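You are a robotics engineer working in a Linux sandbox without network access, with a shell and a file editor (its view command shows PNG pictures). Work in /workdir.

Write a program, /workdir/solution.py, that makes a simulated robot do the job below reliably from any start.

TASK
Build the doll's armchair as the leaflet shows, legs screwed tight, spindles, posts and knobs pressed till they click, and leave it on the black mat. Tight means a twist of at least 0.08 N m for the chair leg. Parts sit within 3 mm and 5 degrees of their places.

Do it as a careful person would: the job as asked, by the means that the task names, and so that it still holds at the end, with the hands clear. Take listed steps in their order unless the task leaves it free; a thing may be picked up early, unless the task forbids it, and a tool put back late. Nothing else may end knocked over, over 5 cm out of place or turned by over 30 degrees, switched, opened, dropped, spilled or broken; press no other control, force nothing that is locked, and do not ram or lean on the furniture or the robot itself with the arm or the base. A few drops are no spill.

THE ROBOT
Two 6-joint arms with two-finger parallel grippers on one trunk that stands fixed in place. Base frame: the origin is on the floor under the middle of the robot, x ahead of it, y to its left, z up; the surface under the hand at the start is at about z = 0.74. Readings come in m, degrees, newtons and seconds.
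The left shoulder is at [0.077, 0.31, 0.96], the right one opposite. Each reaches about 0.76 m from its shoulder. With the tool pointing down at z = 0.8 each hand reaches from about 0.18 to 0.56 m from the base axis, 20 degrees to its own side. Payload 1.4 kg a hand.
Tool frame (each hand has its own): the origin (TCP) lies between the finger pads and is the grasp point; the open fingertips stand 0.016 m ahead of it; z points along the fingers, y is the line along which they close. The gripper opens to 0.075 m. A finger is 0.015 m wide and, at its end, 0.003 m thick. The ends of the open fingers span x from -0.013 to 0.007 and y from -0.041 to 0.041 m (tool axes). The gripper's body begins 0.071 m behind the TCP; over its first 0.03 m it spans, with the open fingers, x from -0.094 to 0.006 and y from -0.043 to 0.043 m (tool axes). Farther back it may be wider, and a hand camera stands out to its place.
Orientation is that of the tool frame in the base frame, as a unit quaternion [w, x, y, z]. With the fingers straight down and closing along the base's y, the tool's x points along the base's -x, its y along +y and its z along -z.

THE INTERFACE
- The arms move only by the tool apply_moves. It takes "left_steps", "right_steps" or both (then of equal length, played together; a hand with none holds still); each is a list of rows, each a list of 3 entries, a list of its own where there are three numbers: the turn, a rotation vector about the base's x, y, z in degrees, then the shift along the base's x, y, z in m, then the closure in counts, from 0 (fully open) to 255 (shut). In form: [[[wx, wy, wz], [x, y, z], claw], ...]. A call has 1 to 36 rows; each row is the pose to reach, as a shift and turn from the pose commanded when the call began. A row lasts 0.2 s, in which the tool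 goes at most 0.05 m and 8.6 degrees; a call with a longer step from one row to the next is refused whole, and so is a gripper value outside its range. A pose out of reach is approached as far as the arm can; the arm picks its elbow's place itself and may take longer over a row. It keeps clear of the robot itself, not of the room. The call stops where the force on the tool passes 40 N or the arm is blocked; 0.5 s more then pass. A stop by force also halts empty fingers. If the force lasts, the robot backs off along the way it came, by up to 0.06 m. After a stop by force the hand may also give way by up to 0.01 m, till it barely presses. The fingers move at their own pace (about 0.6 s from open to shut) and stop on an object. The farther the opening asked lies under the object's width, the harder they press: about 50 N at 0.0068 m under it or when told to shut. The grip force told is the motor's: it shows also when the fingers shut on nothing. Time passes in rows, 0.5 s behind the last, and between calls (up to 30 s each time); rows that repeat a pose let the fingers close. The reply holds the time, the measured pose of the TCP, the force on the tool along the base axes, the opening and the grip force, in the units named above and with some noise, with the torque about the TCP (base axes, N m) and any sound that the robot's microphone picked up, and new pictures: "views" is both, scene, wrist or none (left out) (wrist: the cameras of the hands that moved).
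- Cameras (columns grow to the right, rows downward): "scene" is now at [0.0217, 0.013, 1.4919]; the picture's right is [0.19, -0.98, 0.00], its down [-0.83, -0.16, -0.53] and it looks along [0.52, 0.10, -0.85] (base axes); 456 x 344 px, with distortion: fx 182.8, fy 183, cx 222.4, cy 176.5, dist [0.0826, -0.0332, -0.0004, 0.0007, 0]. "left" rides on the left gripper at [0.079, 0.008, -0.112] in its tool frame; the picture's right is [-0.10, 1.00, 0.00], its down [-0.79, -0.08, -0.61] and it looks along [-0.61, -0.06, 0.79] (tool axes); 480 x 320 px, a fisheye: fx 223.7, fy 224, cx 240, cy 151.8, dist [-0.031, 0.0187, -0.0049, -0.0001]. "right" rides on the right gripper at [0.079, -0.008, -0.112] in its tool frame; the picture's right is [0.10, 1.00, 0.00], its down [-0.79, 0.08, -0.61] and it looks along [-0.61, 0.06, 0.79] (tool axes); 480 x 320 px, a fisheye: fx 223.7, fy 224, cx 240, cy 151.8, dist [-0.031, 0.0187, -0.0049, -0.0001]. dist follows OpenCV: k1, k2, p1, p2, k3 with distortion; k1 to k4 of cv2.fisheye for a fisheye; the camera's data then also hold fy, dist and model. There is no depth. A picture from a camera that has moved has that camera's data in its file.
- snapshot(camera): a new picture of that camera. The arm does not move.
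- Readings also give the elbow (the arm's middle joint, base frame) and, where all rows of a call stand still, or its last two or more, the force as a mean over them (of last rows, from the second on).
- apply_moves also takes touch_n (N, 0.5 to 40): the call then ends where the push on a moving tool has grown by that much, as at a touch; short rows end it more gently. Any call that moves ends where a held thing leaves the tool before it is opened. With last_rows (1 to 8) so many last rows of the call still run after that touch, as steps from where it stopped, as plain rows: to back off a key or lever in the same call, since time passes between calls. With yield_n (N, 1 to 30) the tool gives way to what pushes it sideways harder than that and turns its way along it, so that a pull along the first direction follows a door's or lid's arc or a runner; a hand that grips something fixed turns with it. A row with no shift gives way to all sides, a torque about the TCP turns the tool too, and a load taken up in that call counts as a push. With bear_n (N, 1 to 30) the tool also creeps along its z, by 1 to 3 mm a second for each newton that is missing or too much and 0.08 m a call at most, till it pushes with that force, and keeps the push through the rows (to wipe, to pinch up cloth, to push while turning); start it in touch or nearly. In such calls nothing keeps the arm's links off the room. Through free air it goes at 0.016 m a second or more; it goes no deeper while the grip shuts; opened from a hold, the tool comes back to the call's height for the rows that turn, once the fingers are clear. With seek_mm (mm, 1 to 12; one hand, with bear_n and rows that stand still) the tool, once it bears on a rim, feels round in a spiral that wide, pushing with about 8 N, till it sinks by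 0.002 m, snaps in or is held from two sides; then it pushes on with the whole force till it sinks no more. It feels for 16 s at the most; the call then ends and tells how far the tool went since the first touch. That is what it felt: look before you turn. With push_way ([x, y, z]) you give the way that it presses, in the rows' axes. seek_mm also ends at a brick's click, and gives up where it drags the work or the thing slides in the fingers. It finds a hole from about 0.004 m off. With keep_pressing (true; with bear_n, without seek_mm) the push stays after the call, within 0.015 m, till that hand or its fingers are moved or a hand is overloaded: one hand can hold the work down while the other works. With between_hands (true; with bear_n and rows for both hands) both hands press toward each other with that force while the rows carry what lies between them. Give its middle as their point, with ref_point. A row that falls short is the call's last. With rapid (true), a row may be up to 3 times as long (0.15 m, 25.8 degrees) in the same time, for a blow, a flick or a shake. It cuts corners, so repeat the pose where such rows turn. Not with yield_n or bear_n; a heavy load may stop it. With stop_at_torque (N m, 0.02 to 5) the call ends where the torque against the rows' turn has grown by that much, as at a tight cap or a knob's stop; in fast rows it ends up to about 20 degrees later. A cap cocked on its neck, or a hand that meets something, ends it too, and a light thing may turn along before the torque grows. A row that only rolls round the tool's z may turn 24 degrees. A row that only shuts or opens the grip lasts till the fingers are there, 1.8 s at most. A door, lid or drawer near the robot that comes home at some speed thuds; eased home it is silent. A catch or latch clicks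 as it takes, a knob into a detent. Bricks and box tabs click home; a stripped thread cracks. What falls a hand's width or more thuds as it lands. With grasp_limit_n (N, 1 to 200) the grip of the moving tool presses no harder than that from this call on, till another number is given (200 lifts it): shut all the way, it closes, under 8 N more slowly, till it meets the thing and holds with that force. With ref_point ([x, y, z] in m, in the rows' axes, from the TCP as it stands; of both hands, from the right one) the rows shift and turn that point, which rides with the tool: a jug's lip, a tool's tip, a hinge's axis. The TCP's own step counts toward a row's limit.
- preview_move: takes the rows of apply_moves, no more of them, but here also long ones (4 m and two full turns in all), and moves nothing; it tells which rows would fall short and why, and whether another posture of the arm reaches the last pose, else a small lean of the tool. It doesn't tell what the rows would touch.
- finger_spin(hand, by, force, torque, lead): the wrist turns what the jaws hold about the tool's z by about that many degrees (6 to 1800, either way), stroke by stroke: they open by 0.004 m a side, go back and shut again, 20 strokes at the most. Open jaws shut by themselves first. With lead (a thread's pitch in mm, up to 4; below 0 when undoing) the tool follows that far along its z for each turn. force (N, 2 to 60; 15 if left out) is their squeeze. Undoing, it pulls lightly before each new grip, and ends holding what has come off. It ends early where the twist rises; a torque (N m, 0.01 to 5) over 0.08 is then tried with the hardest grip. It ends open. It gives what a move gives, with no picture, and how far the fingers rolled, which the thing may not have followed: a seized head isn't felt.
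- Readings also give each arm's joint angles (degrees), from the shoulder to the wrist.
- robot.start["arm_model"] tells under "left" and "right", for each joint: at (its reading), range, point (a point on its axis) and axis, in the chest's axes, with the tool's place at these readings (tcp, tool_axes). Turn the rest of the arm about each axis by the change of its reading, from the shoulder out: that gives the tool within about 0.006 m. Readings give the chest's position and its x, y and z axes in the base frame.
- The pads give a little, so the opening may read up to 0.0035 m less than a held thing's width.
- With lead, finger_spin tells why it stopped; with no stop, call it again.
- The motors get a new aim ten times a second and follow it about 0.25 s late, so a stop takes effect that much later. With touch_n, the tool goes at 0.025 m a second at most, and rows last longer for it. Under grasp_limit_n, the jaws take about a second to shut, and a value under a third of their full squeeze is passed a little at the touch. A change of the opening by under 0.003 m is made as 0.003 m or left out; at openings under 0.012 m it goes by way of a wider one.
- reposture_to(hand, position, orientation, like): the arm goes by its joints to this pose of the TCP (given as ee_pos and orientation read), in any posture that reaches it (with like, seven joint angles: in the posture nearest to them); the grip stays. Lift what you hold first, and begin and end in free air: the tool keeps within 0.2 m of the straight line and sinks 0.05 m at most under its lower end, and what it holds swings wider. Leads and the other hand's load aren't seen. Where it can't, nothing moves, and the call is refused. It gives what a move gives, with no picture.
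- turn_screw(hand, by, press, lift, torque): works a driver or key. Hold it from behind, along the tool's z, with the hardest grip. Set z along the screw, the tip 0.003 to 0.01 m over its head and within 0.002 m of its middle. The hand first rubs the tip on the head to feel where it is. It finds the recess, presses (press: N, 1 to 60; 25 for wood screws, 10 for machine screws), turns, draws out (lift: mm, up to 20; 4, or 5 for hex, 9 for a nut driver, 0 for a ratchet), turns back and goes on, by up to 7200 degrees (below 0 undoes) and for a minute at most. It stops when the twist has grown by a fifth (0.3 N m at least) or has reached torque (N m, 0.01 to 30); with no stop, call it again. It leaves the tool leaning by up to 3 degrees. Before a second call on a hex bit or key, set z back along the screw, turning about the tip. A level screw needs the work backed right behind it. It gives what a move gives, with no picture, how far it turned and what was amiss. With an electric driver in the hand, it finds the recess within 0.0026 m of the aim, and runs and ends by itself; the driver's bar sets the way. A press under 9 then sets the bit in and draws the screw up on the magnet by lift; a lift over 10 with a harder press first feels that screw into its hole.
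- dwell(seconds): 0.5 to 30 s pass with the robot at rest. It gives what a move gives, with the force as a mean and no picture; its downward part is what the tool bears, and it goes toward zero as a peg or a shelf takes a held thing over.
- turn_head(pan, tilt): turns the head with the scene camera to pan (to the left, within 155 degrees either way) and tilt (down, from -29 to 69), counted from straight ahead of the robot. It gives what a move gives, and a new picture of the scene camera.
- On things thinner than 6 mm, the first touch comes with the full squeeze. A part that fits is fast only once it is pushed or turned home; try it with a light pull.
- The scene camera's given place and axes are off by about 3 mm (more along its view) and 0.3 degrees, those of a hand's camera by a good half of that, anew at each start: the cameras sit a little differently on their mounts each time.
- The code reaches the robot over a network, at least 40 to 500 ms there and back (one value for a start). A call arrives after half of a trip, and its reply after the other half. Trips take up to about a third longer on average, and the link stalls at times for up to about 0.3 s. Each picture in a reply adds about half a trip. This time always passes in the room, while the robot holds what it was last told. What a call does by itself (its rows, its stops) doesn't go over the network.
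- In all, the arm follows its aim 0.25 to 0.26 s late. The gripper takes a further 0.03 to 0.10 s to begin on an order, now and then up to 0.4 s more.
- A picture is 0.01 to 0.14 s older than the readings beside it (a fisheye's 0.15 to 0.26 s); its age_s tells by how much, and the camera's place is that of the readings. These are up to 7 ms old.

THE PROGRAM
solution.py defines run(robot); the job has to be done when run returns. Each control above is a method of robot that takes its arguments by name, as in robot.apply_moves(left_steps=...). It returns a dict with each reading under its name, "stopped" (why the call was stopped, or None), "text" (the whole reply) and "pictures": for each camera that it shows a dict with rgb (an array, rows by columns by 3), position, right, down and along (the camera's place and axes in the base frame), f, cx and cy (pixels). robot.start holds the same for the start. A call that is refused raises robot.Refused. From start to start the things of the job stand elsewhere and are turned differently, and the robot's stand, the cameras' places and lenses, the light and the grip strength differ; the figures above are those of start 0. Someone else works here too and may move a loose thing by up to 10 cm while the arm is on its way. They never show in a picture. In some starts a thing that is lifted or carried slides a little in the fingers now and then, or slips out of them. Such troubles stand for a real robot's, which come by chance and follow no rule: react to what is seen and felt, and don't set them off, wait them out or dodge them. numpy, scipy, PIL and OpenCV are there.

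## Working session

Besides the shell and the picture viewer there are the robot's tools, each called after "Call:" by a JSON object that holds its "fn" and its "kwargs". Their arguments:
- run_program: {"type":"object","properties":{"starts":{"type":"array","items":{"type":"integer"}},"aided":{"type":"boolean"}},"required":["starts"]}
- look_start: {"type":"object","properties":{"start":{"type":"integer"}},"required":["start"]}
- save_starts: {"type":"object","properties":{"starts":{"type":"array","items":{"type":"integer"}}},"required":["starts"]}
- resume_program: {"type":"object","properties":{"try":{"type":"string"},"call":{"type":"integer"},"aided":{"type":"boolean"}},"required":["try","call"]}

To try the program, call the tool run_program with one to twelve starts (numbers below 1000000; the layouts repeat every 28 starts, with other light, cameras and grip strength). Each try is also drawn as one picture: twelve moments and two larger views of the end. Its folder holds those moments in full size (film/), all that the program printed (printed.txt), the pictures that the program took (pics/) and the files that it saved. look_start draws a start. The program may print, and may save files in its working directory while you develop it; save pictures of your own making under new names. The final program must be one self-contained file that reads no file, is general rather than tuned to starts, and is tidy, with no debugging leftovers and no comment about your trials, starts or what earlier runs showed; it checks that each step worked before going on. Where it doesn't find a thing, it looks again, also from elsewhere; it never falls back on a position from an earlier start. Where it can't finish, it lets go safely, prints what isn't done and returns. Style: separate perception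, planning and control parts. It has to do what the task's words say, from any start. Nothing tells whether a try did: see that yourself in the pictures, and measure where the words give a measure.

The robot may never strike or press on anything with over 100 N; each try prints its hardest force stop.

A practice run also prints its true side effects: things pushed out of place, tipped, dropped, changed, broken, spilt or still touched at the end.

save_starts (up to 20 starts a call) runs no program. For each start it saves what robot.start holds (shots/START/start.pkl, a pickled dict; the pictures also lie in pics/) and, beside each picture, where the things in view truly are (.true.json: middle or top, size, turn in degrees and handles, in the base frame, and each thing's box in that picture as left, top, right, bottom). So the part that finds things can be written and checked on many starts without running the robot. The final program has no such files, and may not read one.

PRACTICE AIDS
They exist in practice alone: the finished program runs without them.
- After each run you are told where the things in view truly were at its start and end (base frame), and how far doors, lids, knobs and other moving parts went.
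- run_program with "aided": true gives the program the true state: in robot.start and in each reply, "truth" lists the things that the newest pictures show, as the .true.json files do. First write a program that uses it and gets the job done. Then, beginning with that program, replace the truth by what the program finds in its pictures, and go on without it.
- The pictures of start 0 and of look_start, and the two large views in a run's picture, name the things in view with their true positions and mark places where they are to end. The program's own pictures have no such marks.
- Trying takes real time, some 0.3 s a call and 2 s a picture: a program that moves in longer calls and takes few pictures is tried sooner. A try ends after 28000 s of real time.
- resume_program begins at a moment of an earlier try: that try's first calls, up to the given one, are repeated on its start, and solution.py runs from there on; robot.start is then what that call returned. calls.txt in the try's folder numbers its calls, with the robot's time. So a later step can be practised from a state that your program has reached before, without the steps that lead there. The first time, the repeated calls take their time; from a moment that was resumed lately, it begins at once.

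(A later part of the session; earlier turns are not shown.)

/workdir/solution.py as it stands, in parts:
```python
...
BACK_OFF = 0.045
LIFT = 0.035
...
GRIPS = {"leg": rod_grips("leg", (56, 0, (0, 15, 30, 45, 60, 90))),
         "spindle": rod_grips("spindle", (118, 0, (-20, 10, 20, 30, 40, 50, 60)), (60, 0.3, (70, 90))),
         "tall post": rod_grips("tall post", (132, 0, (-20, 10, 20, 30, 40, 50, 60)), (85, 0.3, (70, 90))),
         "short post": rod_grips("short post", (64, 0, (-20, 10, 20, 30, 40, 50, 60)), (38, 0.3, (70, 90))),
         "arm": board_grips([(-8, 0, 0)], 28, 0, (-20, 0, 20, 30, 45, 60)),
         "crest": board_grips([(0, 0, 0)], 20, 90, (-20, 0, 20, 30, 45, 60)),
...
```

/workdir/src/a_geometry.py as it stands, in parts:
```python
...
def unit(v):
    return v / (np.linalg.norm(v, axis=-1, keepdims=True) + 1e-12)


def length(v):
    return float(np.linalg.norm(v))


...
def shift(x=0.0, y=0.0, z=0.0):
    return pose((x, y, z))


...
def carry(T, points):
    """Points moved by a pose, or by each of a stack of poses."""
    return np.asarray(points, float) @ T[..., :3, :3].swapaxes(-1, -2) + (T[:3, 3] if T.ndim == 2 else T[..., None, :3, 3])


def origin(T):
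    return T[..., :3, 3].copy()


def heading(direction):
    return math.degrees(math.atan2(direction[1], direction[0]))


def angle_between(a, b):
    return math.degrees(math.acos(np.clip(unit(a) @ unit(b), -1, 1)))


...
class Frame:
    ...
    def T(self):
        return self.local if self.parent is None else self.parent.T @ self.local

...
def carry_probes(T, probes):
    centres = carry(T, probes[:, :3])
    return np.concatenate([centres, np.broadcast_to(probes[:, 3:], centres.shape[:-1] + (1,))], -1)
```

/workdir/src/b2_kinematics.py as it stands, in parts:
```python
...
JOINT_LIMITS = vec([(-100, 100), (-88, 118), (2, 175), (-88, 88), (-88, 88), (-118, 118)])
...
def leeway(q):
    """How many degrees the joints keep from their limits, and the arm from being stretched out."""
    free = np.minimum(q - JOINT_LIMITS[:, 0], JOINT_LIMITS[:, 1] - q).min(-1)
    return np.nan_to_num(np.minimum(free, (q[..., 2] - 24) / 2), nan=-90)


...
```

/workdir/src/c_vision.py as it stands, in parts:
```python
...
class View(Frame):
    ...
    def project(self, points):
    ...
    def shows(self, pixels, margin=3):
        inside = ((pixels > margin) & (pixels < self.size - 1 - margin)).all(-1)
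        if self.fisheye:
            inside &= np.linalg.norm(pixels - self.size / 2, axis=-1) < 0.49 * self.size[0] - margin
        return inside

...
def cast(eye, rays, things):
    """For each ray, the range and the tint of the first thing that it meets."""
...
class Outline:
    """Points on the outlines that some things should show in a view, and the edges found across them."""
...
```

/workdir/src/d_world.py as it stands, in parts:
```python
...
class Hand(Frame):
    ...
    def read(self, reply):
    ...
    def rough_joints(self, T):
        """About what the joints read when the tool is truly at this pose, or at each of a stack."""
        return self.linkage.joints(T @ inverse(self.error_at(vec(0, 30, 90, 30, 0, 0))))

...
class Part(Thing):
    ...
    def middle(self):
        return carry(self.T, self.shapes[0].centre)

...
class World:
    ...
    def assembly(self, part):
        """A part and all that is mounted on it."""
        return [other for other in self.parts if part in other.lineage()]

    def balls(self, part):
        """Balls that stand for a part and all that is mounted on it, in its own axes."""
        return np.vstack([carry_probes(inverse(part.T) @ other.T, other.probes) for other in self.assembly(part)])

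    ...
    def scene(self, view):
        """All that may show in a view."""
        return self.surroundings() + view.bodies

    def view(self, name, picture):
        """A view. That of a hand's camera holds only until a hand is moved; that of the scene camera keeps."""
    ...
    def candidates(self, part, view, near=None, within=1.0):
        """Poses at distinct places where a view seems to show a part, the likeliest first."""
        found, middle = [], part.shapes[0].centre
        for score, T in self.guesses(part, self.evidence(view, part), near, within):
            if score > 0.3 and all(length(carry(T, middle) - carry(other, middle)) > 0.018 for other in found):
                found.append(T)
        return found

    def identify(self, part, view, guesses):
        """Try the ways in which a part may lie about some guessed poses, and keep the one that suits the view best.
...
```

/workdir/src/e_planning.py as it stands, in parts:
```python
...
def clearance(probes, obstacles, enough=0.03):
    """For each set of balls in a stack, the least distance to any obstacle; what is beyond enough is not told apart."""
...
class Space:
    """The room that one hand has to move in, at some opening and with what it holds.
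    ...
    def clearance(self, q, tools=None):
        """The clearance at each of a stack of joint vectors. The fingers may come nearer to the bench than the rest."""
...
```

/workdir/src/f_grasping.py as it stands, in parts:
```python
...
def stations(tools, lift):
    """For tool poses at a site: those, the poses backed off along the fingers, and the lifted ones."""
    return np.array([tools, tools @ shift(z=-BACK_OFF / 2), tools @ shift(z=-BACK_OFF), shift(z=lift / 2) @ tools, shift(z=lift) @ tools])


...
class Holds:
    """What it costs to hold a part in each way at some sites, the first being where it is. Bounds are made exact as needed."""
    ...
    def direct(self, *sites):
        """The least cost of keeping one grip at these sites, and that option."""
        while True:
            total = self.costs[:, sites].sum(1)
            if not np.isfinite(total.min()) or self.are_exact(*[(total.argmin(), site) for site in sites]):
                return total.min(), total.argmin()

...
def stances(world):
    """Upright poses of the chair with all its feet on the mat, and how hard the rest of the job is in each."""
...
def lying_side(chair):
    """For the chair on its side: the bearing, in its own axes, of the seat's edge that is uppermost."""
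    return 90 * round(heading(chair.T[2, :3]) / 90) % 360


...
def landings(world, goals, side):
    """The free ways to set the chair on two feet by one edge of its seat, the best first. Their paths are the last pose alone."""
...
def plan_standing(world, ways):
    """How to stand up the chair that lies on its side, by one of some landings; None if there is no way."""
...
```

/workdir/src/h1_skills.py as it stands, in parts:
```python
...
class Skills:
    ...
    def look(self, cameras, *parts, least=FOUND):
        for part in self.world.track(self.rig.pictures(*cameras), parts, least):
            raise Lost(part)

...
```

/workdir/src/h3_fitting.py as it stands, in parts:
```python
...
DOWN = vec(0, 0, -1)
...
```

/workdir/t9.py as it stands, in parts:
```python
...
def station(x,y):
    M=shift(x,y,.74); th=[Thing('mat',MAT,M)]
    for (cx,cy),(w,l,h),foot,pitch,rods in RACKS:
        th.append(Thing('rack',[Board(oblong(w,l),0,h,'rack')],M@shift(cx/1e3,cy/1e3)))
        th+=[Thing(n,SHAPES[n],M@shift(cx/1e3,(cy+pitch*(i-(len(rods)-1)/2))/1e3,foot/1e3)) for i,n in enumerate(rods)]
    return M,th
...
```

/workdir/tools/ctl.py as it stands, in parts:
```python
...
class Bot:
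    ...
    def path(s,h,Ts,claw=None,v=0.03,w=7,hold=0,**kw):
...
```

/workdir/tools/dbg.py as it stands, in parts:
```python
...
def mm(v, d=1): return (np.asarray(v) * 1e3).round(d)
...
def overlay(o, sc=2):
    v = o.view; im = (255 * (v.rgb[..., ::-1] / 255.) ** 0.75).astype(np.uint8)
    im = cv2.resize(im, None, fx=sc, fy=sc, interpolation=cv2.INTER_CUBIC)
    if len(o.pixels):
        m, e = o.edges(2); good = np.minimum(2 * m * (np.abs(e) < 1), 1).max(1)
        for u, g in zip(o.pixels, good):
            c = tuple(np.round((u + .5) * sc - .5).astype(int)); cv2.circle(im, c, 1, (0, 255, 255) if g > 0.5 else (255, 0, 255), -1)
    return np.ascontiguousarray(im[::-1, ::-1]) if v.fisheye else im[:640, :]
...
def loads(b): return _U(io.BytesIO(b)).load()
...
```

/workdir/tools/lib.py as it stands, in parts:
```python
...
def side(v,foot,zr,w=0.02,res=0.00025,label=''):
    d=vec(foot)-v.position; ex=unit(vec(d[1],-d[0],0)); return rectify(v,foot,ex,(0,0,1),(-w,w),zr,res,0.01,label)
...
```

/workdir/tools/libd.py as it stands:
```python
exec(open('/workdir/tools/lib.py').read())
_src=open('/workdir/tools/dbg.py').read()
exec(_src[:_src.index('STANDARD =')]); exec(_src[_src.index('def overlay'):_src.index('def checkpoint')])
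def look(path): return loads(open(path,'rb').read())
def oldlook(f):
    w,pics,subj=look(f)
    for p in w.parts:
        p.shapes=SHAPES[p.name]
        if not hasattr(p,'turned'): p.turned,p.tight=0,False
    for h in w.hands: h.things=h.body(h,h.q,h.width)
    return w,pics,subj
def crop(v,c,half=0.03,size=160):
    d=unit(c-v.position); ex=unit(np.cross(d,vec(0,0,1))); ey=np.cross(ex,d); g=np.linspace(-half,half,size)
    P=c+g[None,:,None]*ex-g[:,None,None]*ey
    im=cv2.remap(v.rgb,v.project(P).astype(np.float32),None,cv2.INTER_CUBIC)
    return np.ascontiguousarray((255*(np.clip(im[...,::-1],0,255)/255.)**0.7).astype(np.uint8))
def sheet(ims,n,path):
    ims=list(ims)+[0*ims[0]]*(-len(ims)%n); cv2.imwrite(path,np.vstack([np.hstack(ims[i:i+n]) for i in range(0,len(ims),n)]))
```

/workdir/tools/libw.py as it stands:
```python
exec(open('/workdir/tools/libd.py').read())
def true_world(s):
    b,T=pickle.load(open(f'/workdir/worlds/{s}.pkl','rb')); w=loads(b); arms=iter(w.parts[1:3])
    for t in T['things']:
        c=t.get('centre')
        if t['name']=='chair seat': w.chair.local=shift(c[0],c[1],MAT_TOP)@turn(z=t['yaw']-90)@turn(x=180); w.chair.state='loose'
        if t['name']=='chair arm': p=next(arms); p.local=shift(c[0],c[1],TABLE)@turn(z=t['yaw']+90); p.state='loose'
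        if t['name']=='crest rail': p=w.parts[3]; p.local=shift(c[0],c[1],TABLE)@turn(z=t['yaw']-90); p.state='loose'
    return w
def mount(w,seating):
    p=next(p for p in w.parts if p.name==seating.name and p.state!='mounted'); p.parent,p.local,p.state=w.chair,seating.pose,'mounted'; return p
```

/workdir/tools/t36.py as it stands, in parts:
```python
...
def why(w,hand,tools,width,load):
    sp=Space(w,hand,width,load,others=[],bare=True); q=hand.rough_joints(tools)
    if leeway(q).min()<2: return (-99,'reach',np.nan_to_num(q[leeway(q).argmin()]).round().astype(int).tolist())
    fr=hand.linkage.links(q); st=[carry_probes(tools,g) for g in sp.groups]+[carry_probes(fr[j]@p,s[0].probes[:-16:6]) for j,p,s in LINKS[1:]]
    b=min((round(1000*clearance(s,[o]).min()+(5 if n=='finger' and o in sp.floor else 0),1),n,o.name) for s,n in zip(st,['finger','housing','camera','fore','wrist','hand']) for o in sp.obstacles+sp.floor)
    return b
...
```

View /workdir/view/k.png

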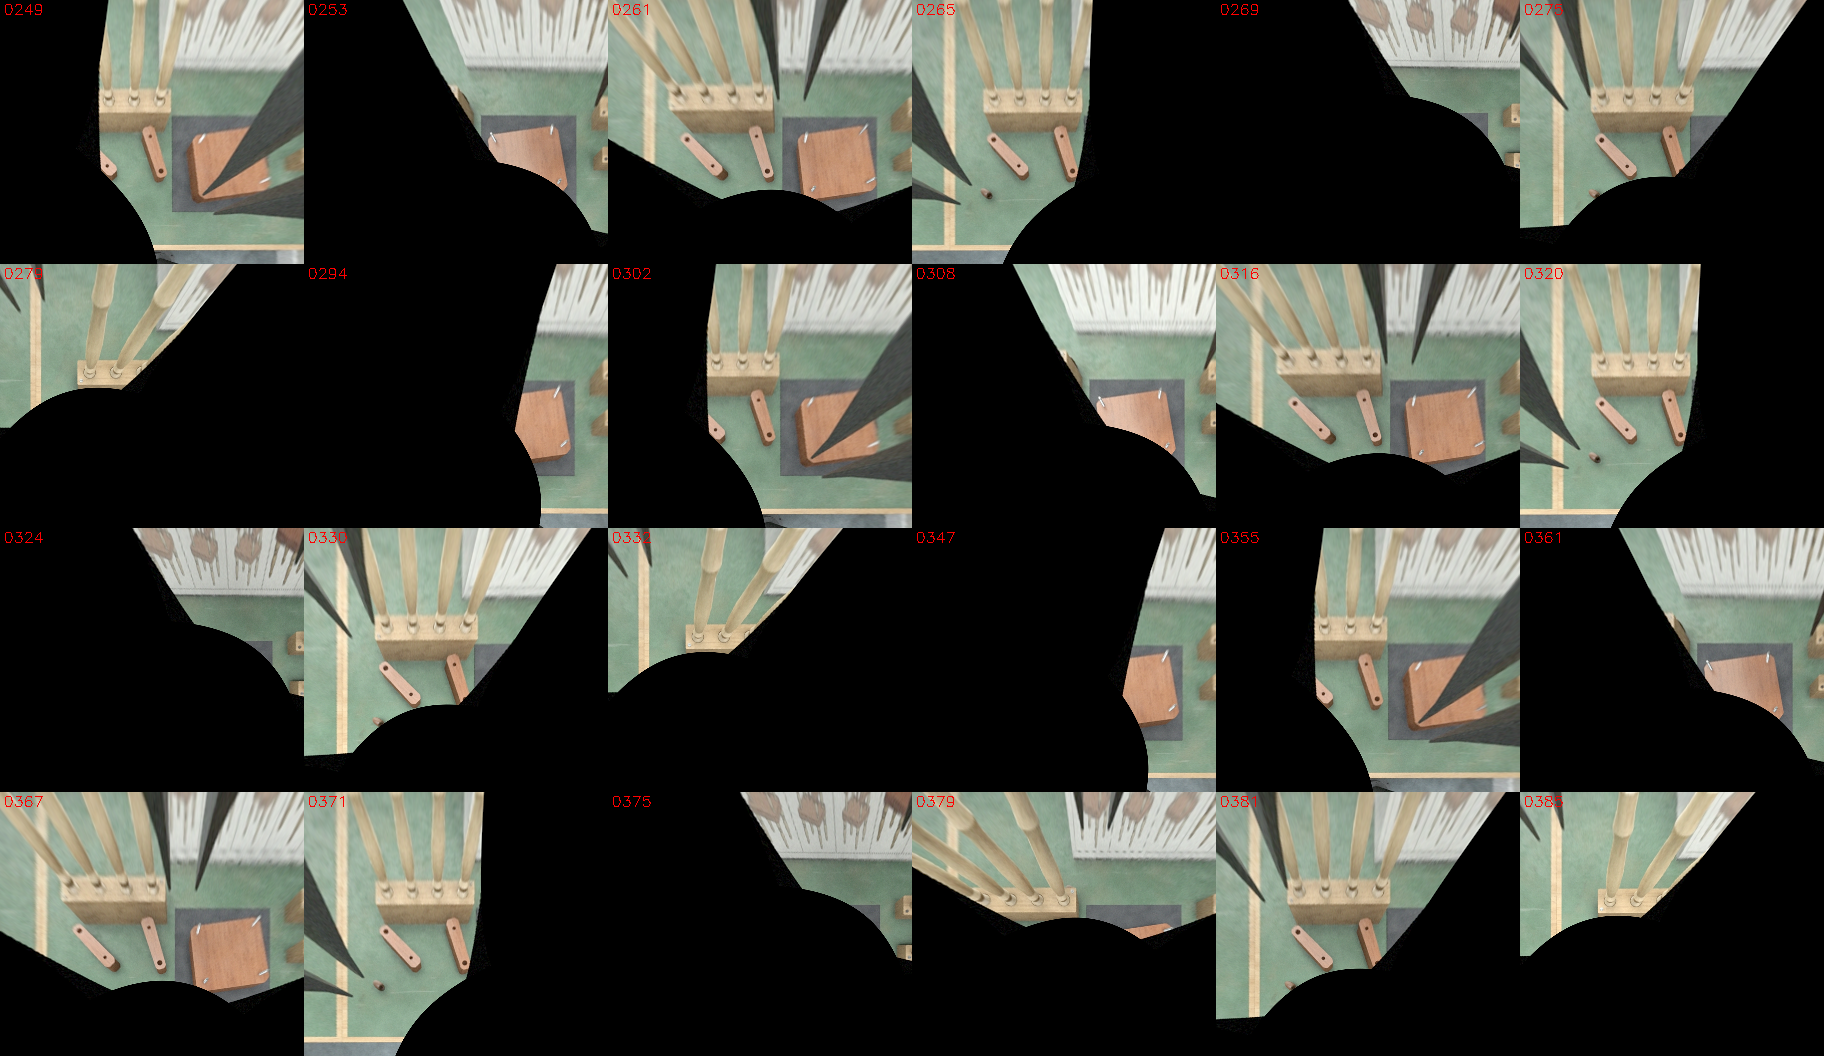

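```bash
cd /workdir; ls runs/013_start12/film; python3 -c "
import cv2,glob
for f in sorted(glob.glob('runs/013_start12/film/*'))[-3:]: print(f,cv2.imread(f).shape)
print(cv2.imread('runs/013_start12/film.png').shape)"
```

```text
00_0s.png
01_30s.png
02_63s.png
03_105s.png
04_153s.png
05_231s.png
06_278s.png
07_384s.png
08_504s.png
09_621s.png
10_702s.png
11_813s.png
runs/013_start12/film/09_621s.png (400, 640, 3)
runs/013_start12/film/10_702s.png (400, 640, 3)
runs/013_start12/film/11_813s.png (400, 640, 3)
(1000, 1280, 3)
```

View /workdir/runs/013_start12/film.png

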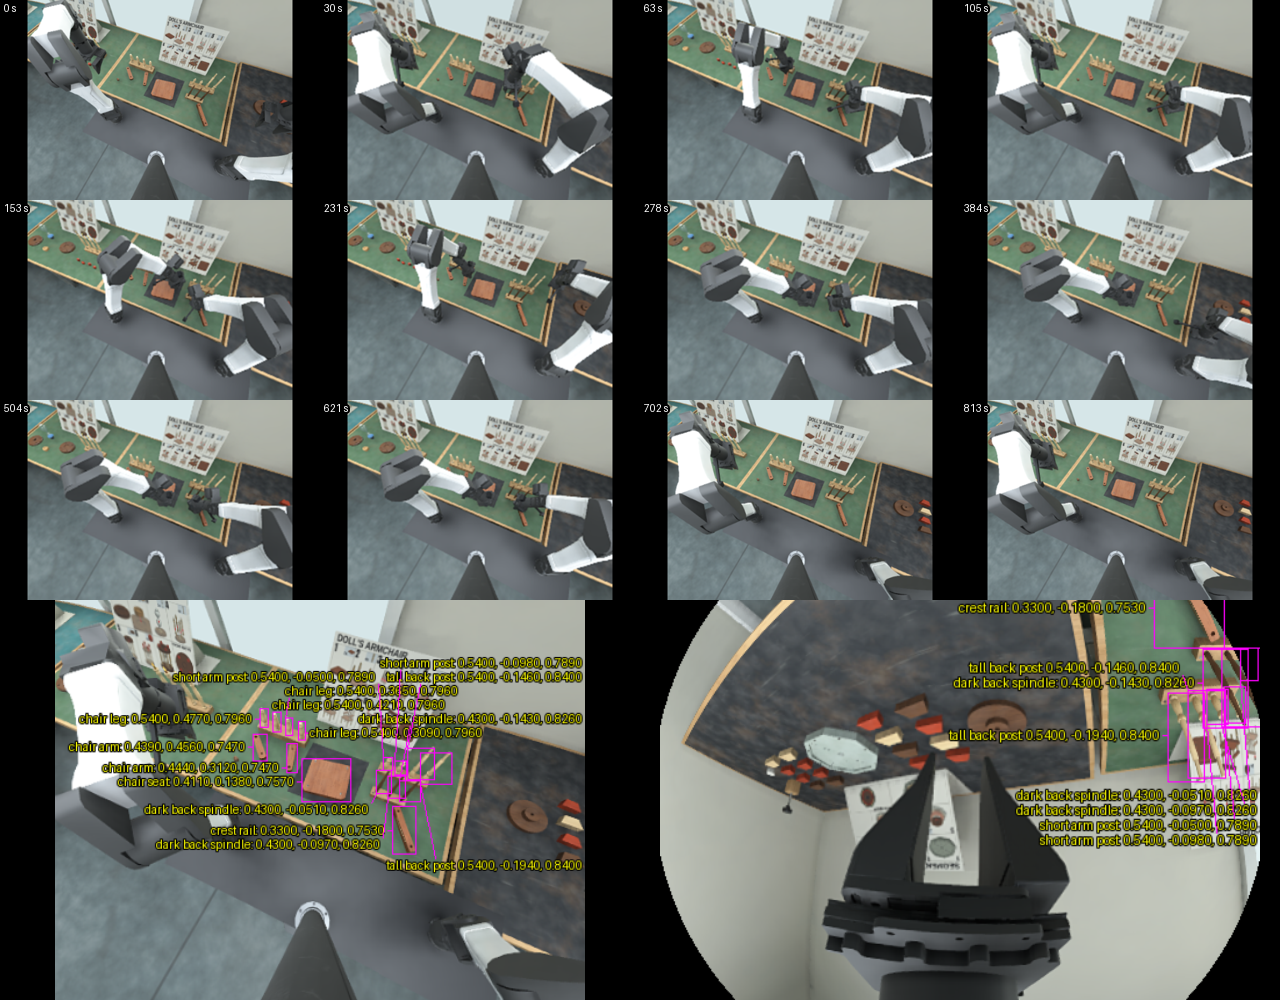

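```bash
cd /workdir; cat > tools/t40.py <<'EOF'
exec(open('/workdir/tools/libw.py').read())
import glob
s=sys.argv[1]; best=None
xs=np.arange(0.40,-0.26,-0.004); ys=np.arange(0.52,-0.52,-0.004); seen=set()
for f in sorted(glob.glob(f'runs/{s}/look/*.pkl'))[:90]:
    w,pics,_=look(f)
    for name,pic in pics.items():
        v=w.view(name,pic); key=tuple((v.position*50).round())
        if key in seen: continue
        seen.add(key)
        P=carry(w.station.T,np.stack([*np.meshgrid(xs,ys,indexing='ij'),np.full((len(xs),len(ys)),0.011)],-1))
        px=v.project(P); d=np.linalg.norm(P-v.position,axis=-1)
        rg=cast(v.position,unit(P-v.position).reshape(-1,3),[t for t in w.scene(v) if t.name!='knob'])[0].reshape(d.shape)
        ok=v.shows(px)&(rg>d)
        im=cv2.remap(v.rgb,px.astype(np.float32),None,cv2.INTER_LINEAR)
        if best is None: best=np.full(d.shape,9.); out=np.zeros_like(im); out[...,2]=255
        on=ok&(d<best); best[on]=d[on]; out[on]=im[on]
im=(255*(np.clip(out[...,::-1],0,255)/255.)**0.7).astype(np.uint8)
cv2.imwrite('view/k.png',cv2.resize(im,None,fx=5,fy=5,interpolation=cv2.INTER_CUBIC))
EOF
export OMP_NUM_THREADS=1; time python3 tools/t40.py 013_start12
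```

```text
real	0m7.375s
user	0m7.180s
sys	0m0.143s
```

View /workdir/view/k.png

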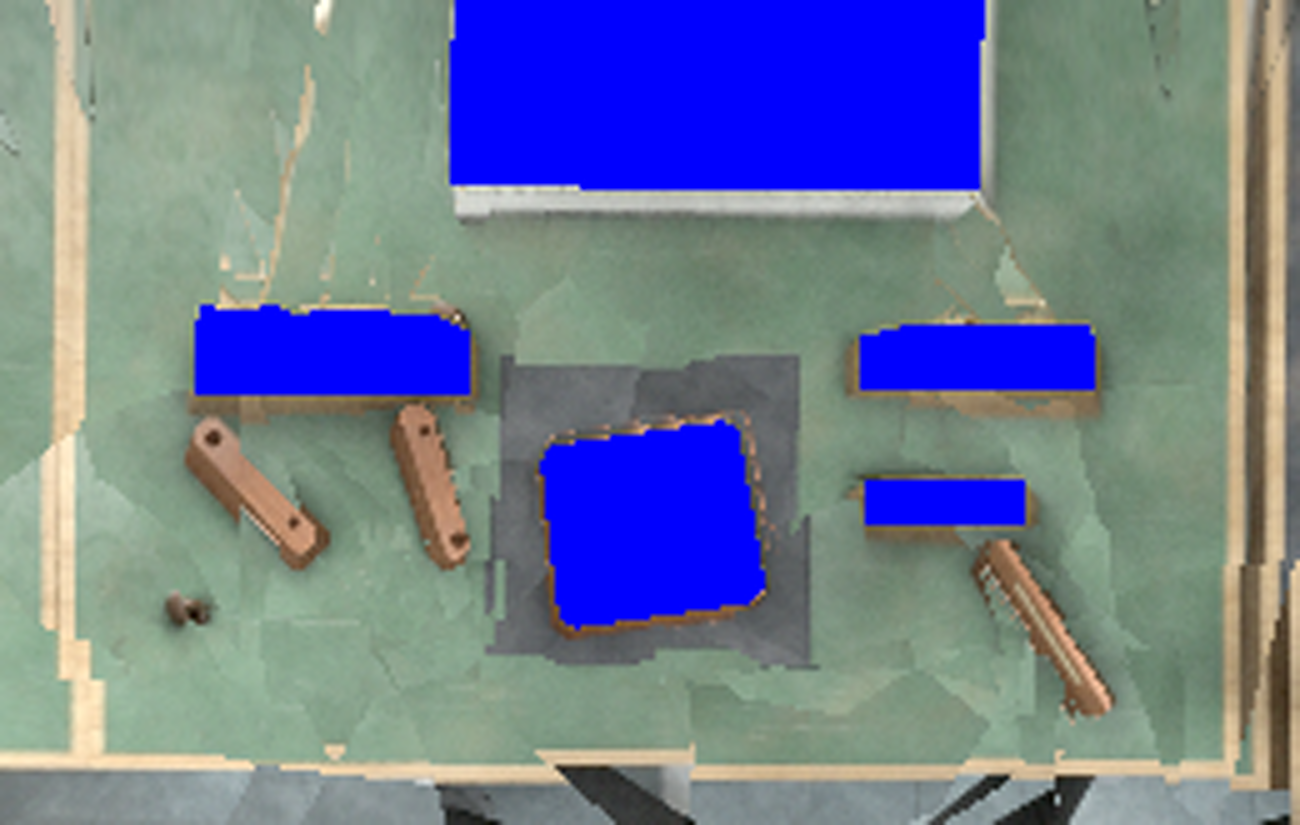

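```bash
cd /workdir; cat > tools/t41.py <<'EOF'
exec(open('/workdir/tools/libw.py').read())
import glob
s=sys.argv[1]; ims=[]; seen=set()
for f in sorted(glob.glob(f'runs/{s}/look/*.pkl'))[:90]:
    w,pics,_=look(f)
    for name,pic in pics.items():
        v=w.view(name,pic); key=tuple((v.position*50).round())
        c=carry(w.station.T,(float(sys.argv[2]),float(sys.argv[3]),0.018))
        if key in seen or not v.shows(v.project(c)): continue
        seen.add(key); d=length(c-v.position)
        if cast(v.position,unit(c-v.position)[None],w.scene(v))[0][0]>d-0.012:
            im=crop(v,c,0.04,200); cv2.putText(im,f[-8:-4]+name[0],(3,14),0,0.5,(0,0,255),1); ims.append((d,im))
ims.sort(key=lambda x:x[0]); sheet([i for _,i in ims[:12]],6,'view/k.png')
EOF
export OMP_NUM_THREADS=1; python3 tools/t41.py 013_start12 0.149 0.156
```

```text
(no output)
```

View /workdir/view/k.png

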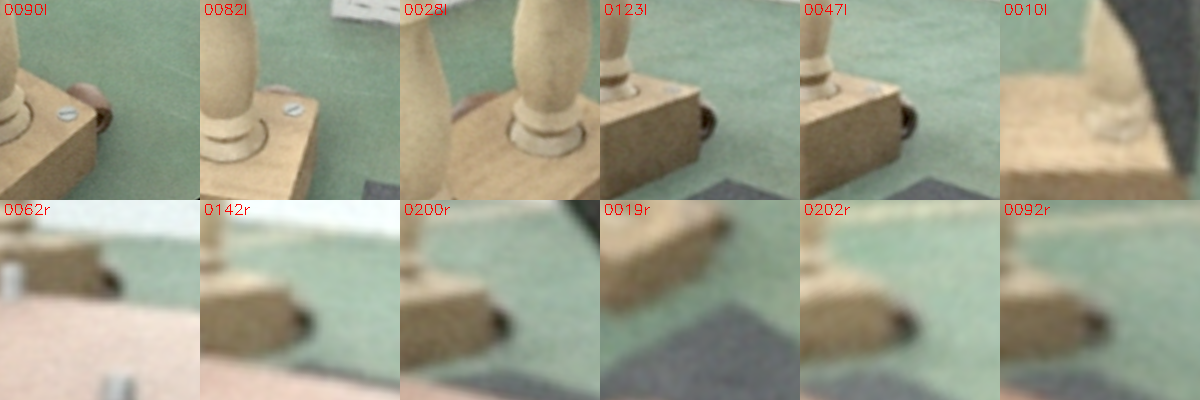

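```bash
cd /workdir; export OMP_NUM_THREADS=1; grep -v "^Trouble" /tmp/m5.txt | head -30; cat > tools/t42.py <<'EOF'
exec(open('/workdir/tools/libw.py').read())
exec(open('/workdir/tools/t36.py').read().split('for n,k in')[0].split('\n',1)[1])
n=int(sys.argv[1]); w=true_world(n)
for p in w.parts[1:4]:
    H=Holds(w,p); c,o=H.direct(0); print(p.name,p.middle.round(3),'%.0f'%heading(p.T[:3,0]),'best',c)
    if c>5:
        r=[(why(w,h,stations((p.T@g.pose)[None],LIFT)[:,0],g.width+0.018,[p]),h.side[0],round(angle_between((p.T@g.pose)[:3,2],DOWN)),round(heading((p.T@g.pose)[:3,2])),mm(origin(g.pose))[0]) for h in w.hands for g in GRIPS[p.name]]
        r.sort(key=lambda x:-x[0][0])
        for x in r[:14]: print('    ',x)
print(w.station.position, w.leaflet.position, heading(w.leaflet.T[:3,0]))
EOF
python3 tools/t42.py 0
```

```text
   find crest  cpu 0 robot 4
   find arm  cpu 0 robot 5
   find arm  cpu 1 robot 5
   find knob  cpu 1 robot 4
   find knob  cpu 0 robot 4
   get_ready cpu 3 robot 81
   put_down arm  cpu 2 robot 18
   clear_ground cpu 9 robot 36
   mount leg cpu 3 robot 42
   mount leg cpu 2 robot 36
   mount leg cpu 3 robot 42
   mount leg cpu 5 robot 31
   clear_ground cpu 3 robot 0
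   lay_down left cpu 0 robot 49
   turn_upright cpu 16 robot 49
   turn_upright cpu 2 robot 0
   turn_upright cpu 2 robot 0
   turn_upright cpu 3 robot 0
   turn_upright cpu 3 robot 0
   turn_upright cpu 3 robot 0
Giving up: the chair cannot be stood up
Not done: 3 x spindle, 2 x tall post, 2 x short post, 2 x arm, 1 x crest, 2 x knob, standing the chair on the mat
start 5: robot 352s calls 173 pics 55 cpu 58 takes 6 true mounted 4 yaw 16 [-0.02  -0.043]
arm [ 0.588 -0.006  0.747] 94 best inf
     ((np.float64(-7.7), 'camera', 'rack'), 'l', 43, -86, np.float64(48.0))
     ((np.float64(-13.7), 'camera', 'rack'), 'l', 49, -86, np.float64(22.0))
     ((np.float64(-14.7), 'camera', 'rack'), 'l', 49, -86, np.float64(48.0))
     ((-99, 'reach', [-22, 0, 0, 0, -18, -118]), 'l', 20, -86, np.float64(-8.0))
     ((-99, 'reach', [-38, 0, 0, 0, 15, 47]), 'l', 20, 94, np.float64(-8.0))
     ((-99, 'reach', [-27, 0, 0, 0, 0, -121]), 'l', 0, 94, np.float64(-8.0))
     ((-99, 'reach', [-34, 0, 0, 0, 0, 52]), 'l', 0, -86, np.float64(-8.0))
     ((-99, 'reach', [-32, 0, 0, 0, 16, -128]), 'l', 20, 94, np.float64(-8.0))
     ((-99, 'reach', [-30, 0, 0, 0, -17, 55]), 'l', 20, -86, np.float64(-8.0))
     ((-99, 'reach', [-34, 0, 0, 0, 23, -132]), 'l', 30, 94, np.float64(-8.0))
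     ((-99, 'reach', [-27, 0, 0, 0, -25, 55]), 'l', 30, -86, np.float64(-8.0))
     ((-99, 'reach', [-35, 0, 0, 0, 28, -136]), 'l', 37, 94, np.float64(-8.0))
     ((-99, 'reach', [-25, 0, 0, 0, -32, 55]), 'l', 37, -86, np.float64(-8.0))
     ((-99, 'reach', [-36, 0, 0, 0, 31, -139]), 'l', 43, 94, np.float64(-8.0))
arm [0.378 0.165 0.747] -40 best 0.6361066876814443
crest [ 0.247 -0.083  0.753] 171 best 0.6338690625644317
[ 0.4293 -0.0166  0.74  ] [0.665  0.0144 0.74  ] -4.886029757034175
```

```bash
cd /workdir; export OMP_NUM_THREADS=1; cat > tools/t43.py <<'EOF'
exec(open('/workdir/tools/libw.py').read())
exec(open('/workdir/tools/t36.py').read().split('for n,k in')[0].split('\n',1)[1])
w=loads(open(f'/tmp/mock{sys.argv[1]}.pkl','rb').read())
print(w.station.position,[ (p.name,p.middle.round(3)) for p in w.parts if p.state=='loose'], w.chair.T.round(3), lying_side(w.chair))
ways=landings(w,stances(w),lying_side(w.chair)); print(len(ways),[(round(x.cost,1),x.hand.side[0],x.tipped) for x in ways[:200:10]])
import collections
F=is_free; log=[]
def is_free(world,o,exits):
    tools=o.path@o.grip.pose
    a=why(world,o.hand,np.concatenate([tools,tools[exits]@shift(z=-BACK_OFF)]),o.grip.width+0.018,world.assembly(world.chair))
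    sp=Space(world,o.hand,0.03,world.assembly(world.chair),others=[],bare=True)
    b=min((round(1000*clearance(carry_probes(o.path[1:],world.balls(world.chair)),[t]).min()),t.name) for t in sp.obstacles)
    log.append((round(o.cost,1),o.hand.side[0],a,b)); return F(world,o,exits)
print(plan_standing(w,ways) is not None)
for l in log[::3]: print(l)
EOF
python3 tools/t43.py 5
```

```text
[ 0.381  -0.0162  0.74  ] [('seat', array([ 0.37 , -0.056,  0.818])), ('arm', array([0.295, 0.216, 0.747])), ('arm', array([0.36 , 0.35 , 0.747])), ('crest', array([ 0.273, -0.333,  0.753])), ('knob', array([0.395, 0.246, 0.749])), ('knob', array([0.27 , 0.38 , 0.749]))] [[ 0.101  0.27  -0.958  0.361]
 [ 0.028 -0.963 -0.268 -0.059]
 [-0.995 -0.    -0.105  0.817]
 [ 0.     0.     0.     1.   ]] 180
216 [(np.float64(3.5), 'l', 12), (np.float64(3.7), 'l', 12), (np.float64(3.9), 'l', 20), (np.float64(4.0), 'l', 24), (np.float64(4.1), 'l', 24), (np.float64(4.2), 'l', 20), (np.float64(4.3), 'l', 20), (np.float64(4.3), 'l', 20), (np.float64(4.4), 'l', 24), (np.float64(4.4), 'l', 12), (np.float64(4.5), 'l', 24), (np.float64(4.5), 'l', 12), (np.float64(4.6), 'l', 24), (np.float64(4.6), 'l', 24), (np.float64(4.7), 'l', 20), (np.float64(4.7), 'l', 12), (np.float64(4.9), 'l', 24), (np.float64(5.0), 'l', 24), (np.float64(5.3), 'l', 24), (np.float64(8.0), 'l', 24)]
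False
```

```bash
cd /workdir; export OMP_NUM_THREADS=1; cat >> tools/t43.py <<'EOF'
P=path_costs; L=[]
def path_costs(hand,grip,paths):
    q=hand.rough_joints(np.concatenate([paths[:, :1] @ grip.pose @ shift(z=-BACK_OFF), paths @ grip.pose], 1))
    for x in q: L.append((leeway(x).min(),leeway(x).argmin(),np.abs(np.diff(x,axis=0)).max().round(),hand.side,np.nan_to_num(x[leeway(x).argmin()]).round(),heading(paths[0,-1,:3,0]).round(),np.abs(np.diff(x,axis=0)).max(1).argmax()))
    return P(hand,grip,paths)
plan_standing(w,ways); L.sort(key=lambda x:-x[0])
for l in L[:40:2]: print(l)
print(JOINT_LIMITS)
EOF
python3 tools/t43.py 5 | tail -27; cat src/b2_kinematics.py | sed -n 1,80p
```

```text
[ 0.381  -0.0162  0.74  ] [('seat', array([ 0.37 , -0.056,  0.818])), ('arm', array([0.295, 0.216, 0.747])), ('arm', array([0.36 , 0.35 , 0.747])), ('crest', array([ 0.273, -0.333,  0.753])), ('knob', array([0.395, 0.246, 0.749])), ('knob', array([0.27 , 0.38 , 0.749]))] [[ 0.101  0.27  -0.958  0.361]
 [ 0.028 -0.963 -0.268 -0.059]
 [-0.995 -0.    -0.105  0.817]
 [ 0.     0.     0.     1.   ]] 180
216 [(np.float64(3.5), 'l', 12), (np.float64(3.7), 'l', 12), (np.float64(3.9), 'l', 20), (np.float64(4.0), 'l', 24), (np.float64(4.1), 'l', 24), (np.float64(4.2), 'l', 20), (np.float64(4.3), 'l', 20), (np.float64(4.3), 'l', 20), (np.float64(4.4), 'l', 24), (np.float64(4.4), 'l', 12), (np.float64(4.5), 'l', 24), (np.float64(4.5), 'l', 12), (np.float64(4.6), 'l', 24), (np.float64(4.6), 'l', 24), (np.float64(4.7), 'l', 20), (np.float64(4.7), 'l', 12), (np.float64(4.9), 'l', 24), (np.float64(5.0), 'l', 24), (np.float64(5.3), 'l', 24), (np.float64(8.0), 'l', 24)]
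False


# ======================================================================================
# The arms' kinematics. Joints: base yaw, shoulder, elbow, wrist pitch, wrist yaw, roll.
# ======================================================================================

UPPER_ARM = 0.264
FOREARM = (0.245, 0.060)
WRIST_LINK = 0.074
WRIST_IN_TOOL = vec(-0.044, 0, -0.1663)
TOOL_AT_REST = np.array([[0.0, 0, 1], [0, 1, 0], [-1, 0, 0]])
JOINT_AXES = (2, 1, 1, 1, 2, 0)
JOINT_LIMITS = vec([(-100, 100), (-88, 118), (2, 175), (-88, 88), (-88, 88), (-118, 118)])


def tool_pose(position, bearing=0.0, lean=0.0, roll=0.0):
    """A tool pose that leans from straight down towards a bearing, and is then rolled about its own z."""
    return pose(position) @ turn(z=bearing) @ turn(y=180 - lean) @ turn(z=roll)


def turns(axis, angles):
    """A stack of turns about one axis."""
    out = np.tile(np.eye(4), np.shape(angles) + (1, 1))
    i, j = (axis + 1) % 3, (axis + 2) % 3
    out[..., i, i] = out[..., j, j] = np.cos(np.radians(angles))
    out[..., j, i] = np.sin(np.radians(angles))
    out[..., i, j] = -out[..., j, i]
    return out


def leeway(q):
    """How many degrees the joints keep from their limits, and the arm from being stretched out."""
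    free = np.minimum(q - JOINT_LIMITS[:, 0], JOINT_LIMITS[:, 1] - q).min(-1)
    return np.nan_to_num(np.minimum(free, (q[..., 2] - 24) / 2), nan=-90)


class Linkage:
    """One arm. Its methods take single poses or joint vectors as well as stacks of them."""

    def __init__(self, side):
        self.sign = 1 if side == "left" else -1
        self.foot = vec(0.06, 0.3 * self.sign, 0.96)
        self.offsets = [pose(self.foot), shift(0.02), shift(z=UPPER_ARM) @ turn(y=-90),
                        shift(FOREARM[0], 0, FOREARM[1]), shift(WRIST_LINK), np.eye(4)]
        self.flange = pose(rotation=TOOL_AT_REST) @ pose(-WRIST_IN_TOOL)

    def links(self, q):
        """The frames at the six joints, and at the tool."""
        steps = [offset @ turns(axis, q[..., i]) for i, (offset, axis) in enumerate(zip(self.offsets, JOINT_AXES))]
        return list(itertools.accumulate(steps + [self.flange], np.matmul))

    def tool(self, q):
        return self.links(q)[-1]

    def jacobian(self, q):
        """The tool's turn and shift, in base axes, for a radian of each joint."""
        links = self.links(q)
        axes = np.array([link[:3, k] for link, k in zip(links, JOINT_AXES)])
        levers = origin(links[-1]) - np.array([origin(link) for link in links[:6]])
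        return np.vstack([axes.T, np.cross(axes, levers).T])

    def joints(self, T):
        """The joint angles for a tool pose; not a number if the arm is too short. Limits are not checked."""
        wrist = T[..., :3, :3] @ WRIST_IN_TOOL + origin(T) - self.foot
        base = np.arctan2(wrist[..., 1], wrist[..., 0])
        hand = turns(2, -np.degrees(base))[..., :3, :3] @ T[..., :3, :3] @ TOOL_AT_REST.T
        pitch = np.pi / 2 + wrap(np.arctan2(-hand[..., 2, 0], hand[..., 0, 0]) - np.pi / 2, 2 * np.pi)
        out = np.hypot(wrist[..., 0], wrist[..., 1]) - 0.02 - WRIST_LINK * np.cos(pitch)
        up = wrist[..., 2] + WRIST_LINK * np.sin(pitch)
        forearm = math.hypot(*FOREARM)
        cosine = (out ** 2 + up ** 2 - UPPER_ARM ** 2 - forearm ** 2) / (2 * UPPER_ARM * forearm)
        bend = np.arccos(np.where(np.abs(cosine) < 1, cosine, np.nan))
        shoulder = np.arctan2(out, up) - np.arctan2(forearm * np.sin(bend), UPPER_ARM + forearm * np.cos(bend))
        elbow = bend + math.atan2(FOREARM[1], FOREARM[0])
        yaw, roll = np.arcsin(np.clip(hand[..., 1, 0], -1, 1)), np.arctan2(-hand[..., 1, 2], hand[..., 1, 1])
        return np.degrees(np.stack([base, shoulder, elbow, pitch - shoulder - elbow + np.pi / 2, yaw, roll], -1))Traceback (most recent call last):
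  File "/workdir/tools/t43.py", line 21, in <module>
    plan_standing(w,ways); L.sort(key=lambda x:-x[0])
    ~~~~~~~~~~~~~^^^^^^^^
  File "/workdir/src/f_grasping.py", line 374, in plan_standing
    costs = way.cost + path_costs(way.hand, way.grip, paths) / 2 + np.abs(swivels) / 300
                       ~~~~~~~~~~^^^^^^^^^^^^^^^^^^^^^^^^^^^
  File "/workdir/tools/t43.py", line 19, in path_costs
    for x in q: L.append((leeway(x).min(),leeway(x).argmin(),np.abs(np.diff(x,axis=0)).max().round(),hand.side,np.nan_to_num(x[leeway(x).argmin()]).round(),heading(paths[0,-1,:3,0]).round(),np.abs(np.diff(x,axis=0)).max(1).argmax()))
                                                                                                                                                            ^^^^^^^^^^^^^^^^^^^^^^^^^^^^^^^
AttributeError: 'float' object has no attribute 'round'
```

```bash
cd /workdir; export OMP_NUM_THREADS=1; sed -i 's/heading(paths\[0,-1,:3,0\]).round()/round(heading(paths[0,-1,:3,0]))/' tools/t43.py; python3 tools/t43.py 5 | tail -27 | head -20 | sed 's/np.[a-z]*64//g'
```

```text
False
((-3.565115721241199), (7), (48.0), 'left', array([-48.,  63.,  21.,  92.,  20., -61.]), -75, (7))
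((-90.0), (0), (nan), 'left', array([-54.,   0.,   0.,   0.,   6.,  20.]), -75, (0))
((-90.0), (0), (nan), 'left', array([-54.,   0.,   0.,   0.,   6.,  20.]), -75, (0))
((-90.0), (0), (nan), 'left', array([-54.,   0.,   0.,   0.,   6.,  20.]), -75, (0))
((-90.0), (0), (nan), 'left', array([-54.,   0.,   0.,   0.,   6.,  20.]), -75, (0))
((-90.0), (0), (nan), 'left', array([-54.,   0.,   0.,   0.,   6.,  20.]), -75, (0))
((-90.0), (0), (nan), 'left', array([-54.,   0.,   0.,   0.,   6.,  20.]), -75, (0))
((-90.0), (0), (nan), 'left', array([-54.,   0.,   0.,   0.,   6.,  20.]), -75, (0))
((-90.0), (0), (nan), 'left', array([-54.,   0.,   0.,   0.,   6.,  20.]), -75, (0))
((-90.0), (0), (nan), 'left', array([-54.,   0.,   0.,   0.,   6.,  20.]), -75, (0))
((-90.0), (0), (nan), 'left', array([-54.,   0.,   0.,   0.,   6.,  20.]), -60, (0))
((-90.0), (0), (nan), 'left', array([-54.,   0.,   0.,   0.,   6.,  20.]), -75, (0))
((-90.0), (0), (nan), 'left', array([-54.,   0.,   0.,   0.,   6.,  20.]), -75, (0))
((-90.0), (0), (nan), 'left', array([-54.,   0.,   0.,   0.,   6.,  20.]), -75, (0))
((-90.0), (0), (nan), 'left', array([-54.,   0.,   0.,   0.,   6.,  20.]), -75, (0))
((-90.0), (0), (nan), 'left', array([-54.,   0.,   0.,   0.,   6.,  20.]), -75, (0))
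((-90.0), (0), (nan), 'left', array([-54.,   0.,   0.,   0.,   6.,  20.]), -60, (0))
((-90.0), (0), (nan), 'left', array([-54.,   0.,   0.,   0.,   6.,  20.]), -75, (0))
((-90.0), (0), (nan), 'left', array([-54.,   0.,   0.,   0.,   6.,  20.]), -60, (0))
```

```bash
cd /workdir; export OMP_NUM_THREADS=1; cat > tools/t44.py <<'EOF'
exec(open('/workdir/tools/libw.py').read())
import glob
ims=[]
for f in sorted(glob.glob('runs/013_start*/look/*_arm.jpg')):
    g=f.replace('_arm.jpg','.pkl')
    if not os.path.exists(g): continue
    w,pics,_=oldlook(g); (name,pic),=pics.items(); v=w.view(name,pic)
    p=next((p for p in w.parts if p.name=='arm' and p.state=='unseen'),None)
    if p is None or name!='left': continue
    c=w.candidates(p,v)
    c=[T for T in c if length(origin(T)-v.position)<0.26][:1]
    if not c: continue
    sh=w.identify(p,v,c); o=Outline(v,[p],w.scene(v))
    im=overlay(o,4)[::-1,::-1]; u=(v.project(p.middle)*4).astype(int)
    im=np.pad(im,((300,300),(300,300),(0,0)))[u[1]+300-200:u[1]+300+200,u[0]:u[0]+600][::-1,::-1].copy()
    cv2.putText(im,f'{f[9:-8]} {sh:.2f}',(3,20),0,0.6,(0,0,255),2); ims.append(im); print(f,sh)
    if len(ims)==9: break
sheet(ims,3,'view/k.png')
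EOF
python3 tools/t44.py
```

```text
runs/013_start0/look/0034_arm.jpg 0.7596997192300257
runs/013_start0/look/0038_arm.jpg 0.7757565232097254
runs/013_start0/look/0043_arm.jpg 0.8163977421515499
runs/013_start1/look/0031_arm.jpg 0.9414407215933241
runs/013_start1/look/0033_arm.jpg 0.6042131969695727
runs/013_start12/look/0028_arm.jpg 0.8338462001615998
runs/013_start12/look/0032_arm.jpg 0.7868925362788586
runs/013_start12/look/0034_arm.jpg 0.8471409995710065
runs/013_start14/look/0030_arm.jpg 0.790953721039802
```

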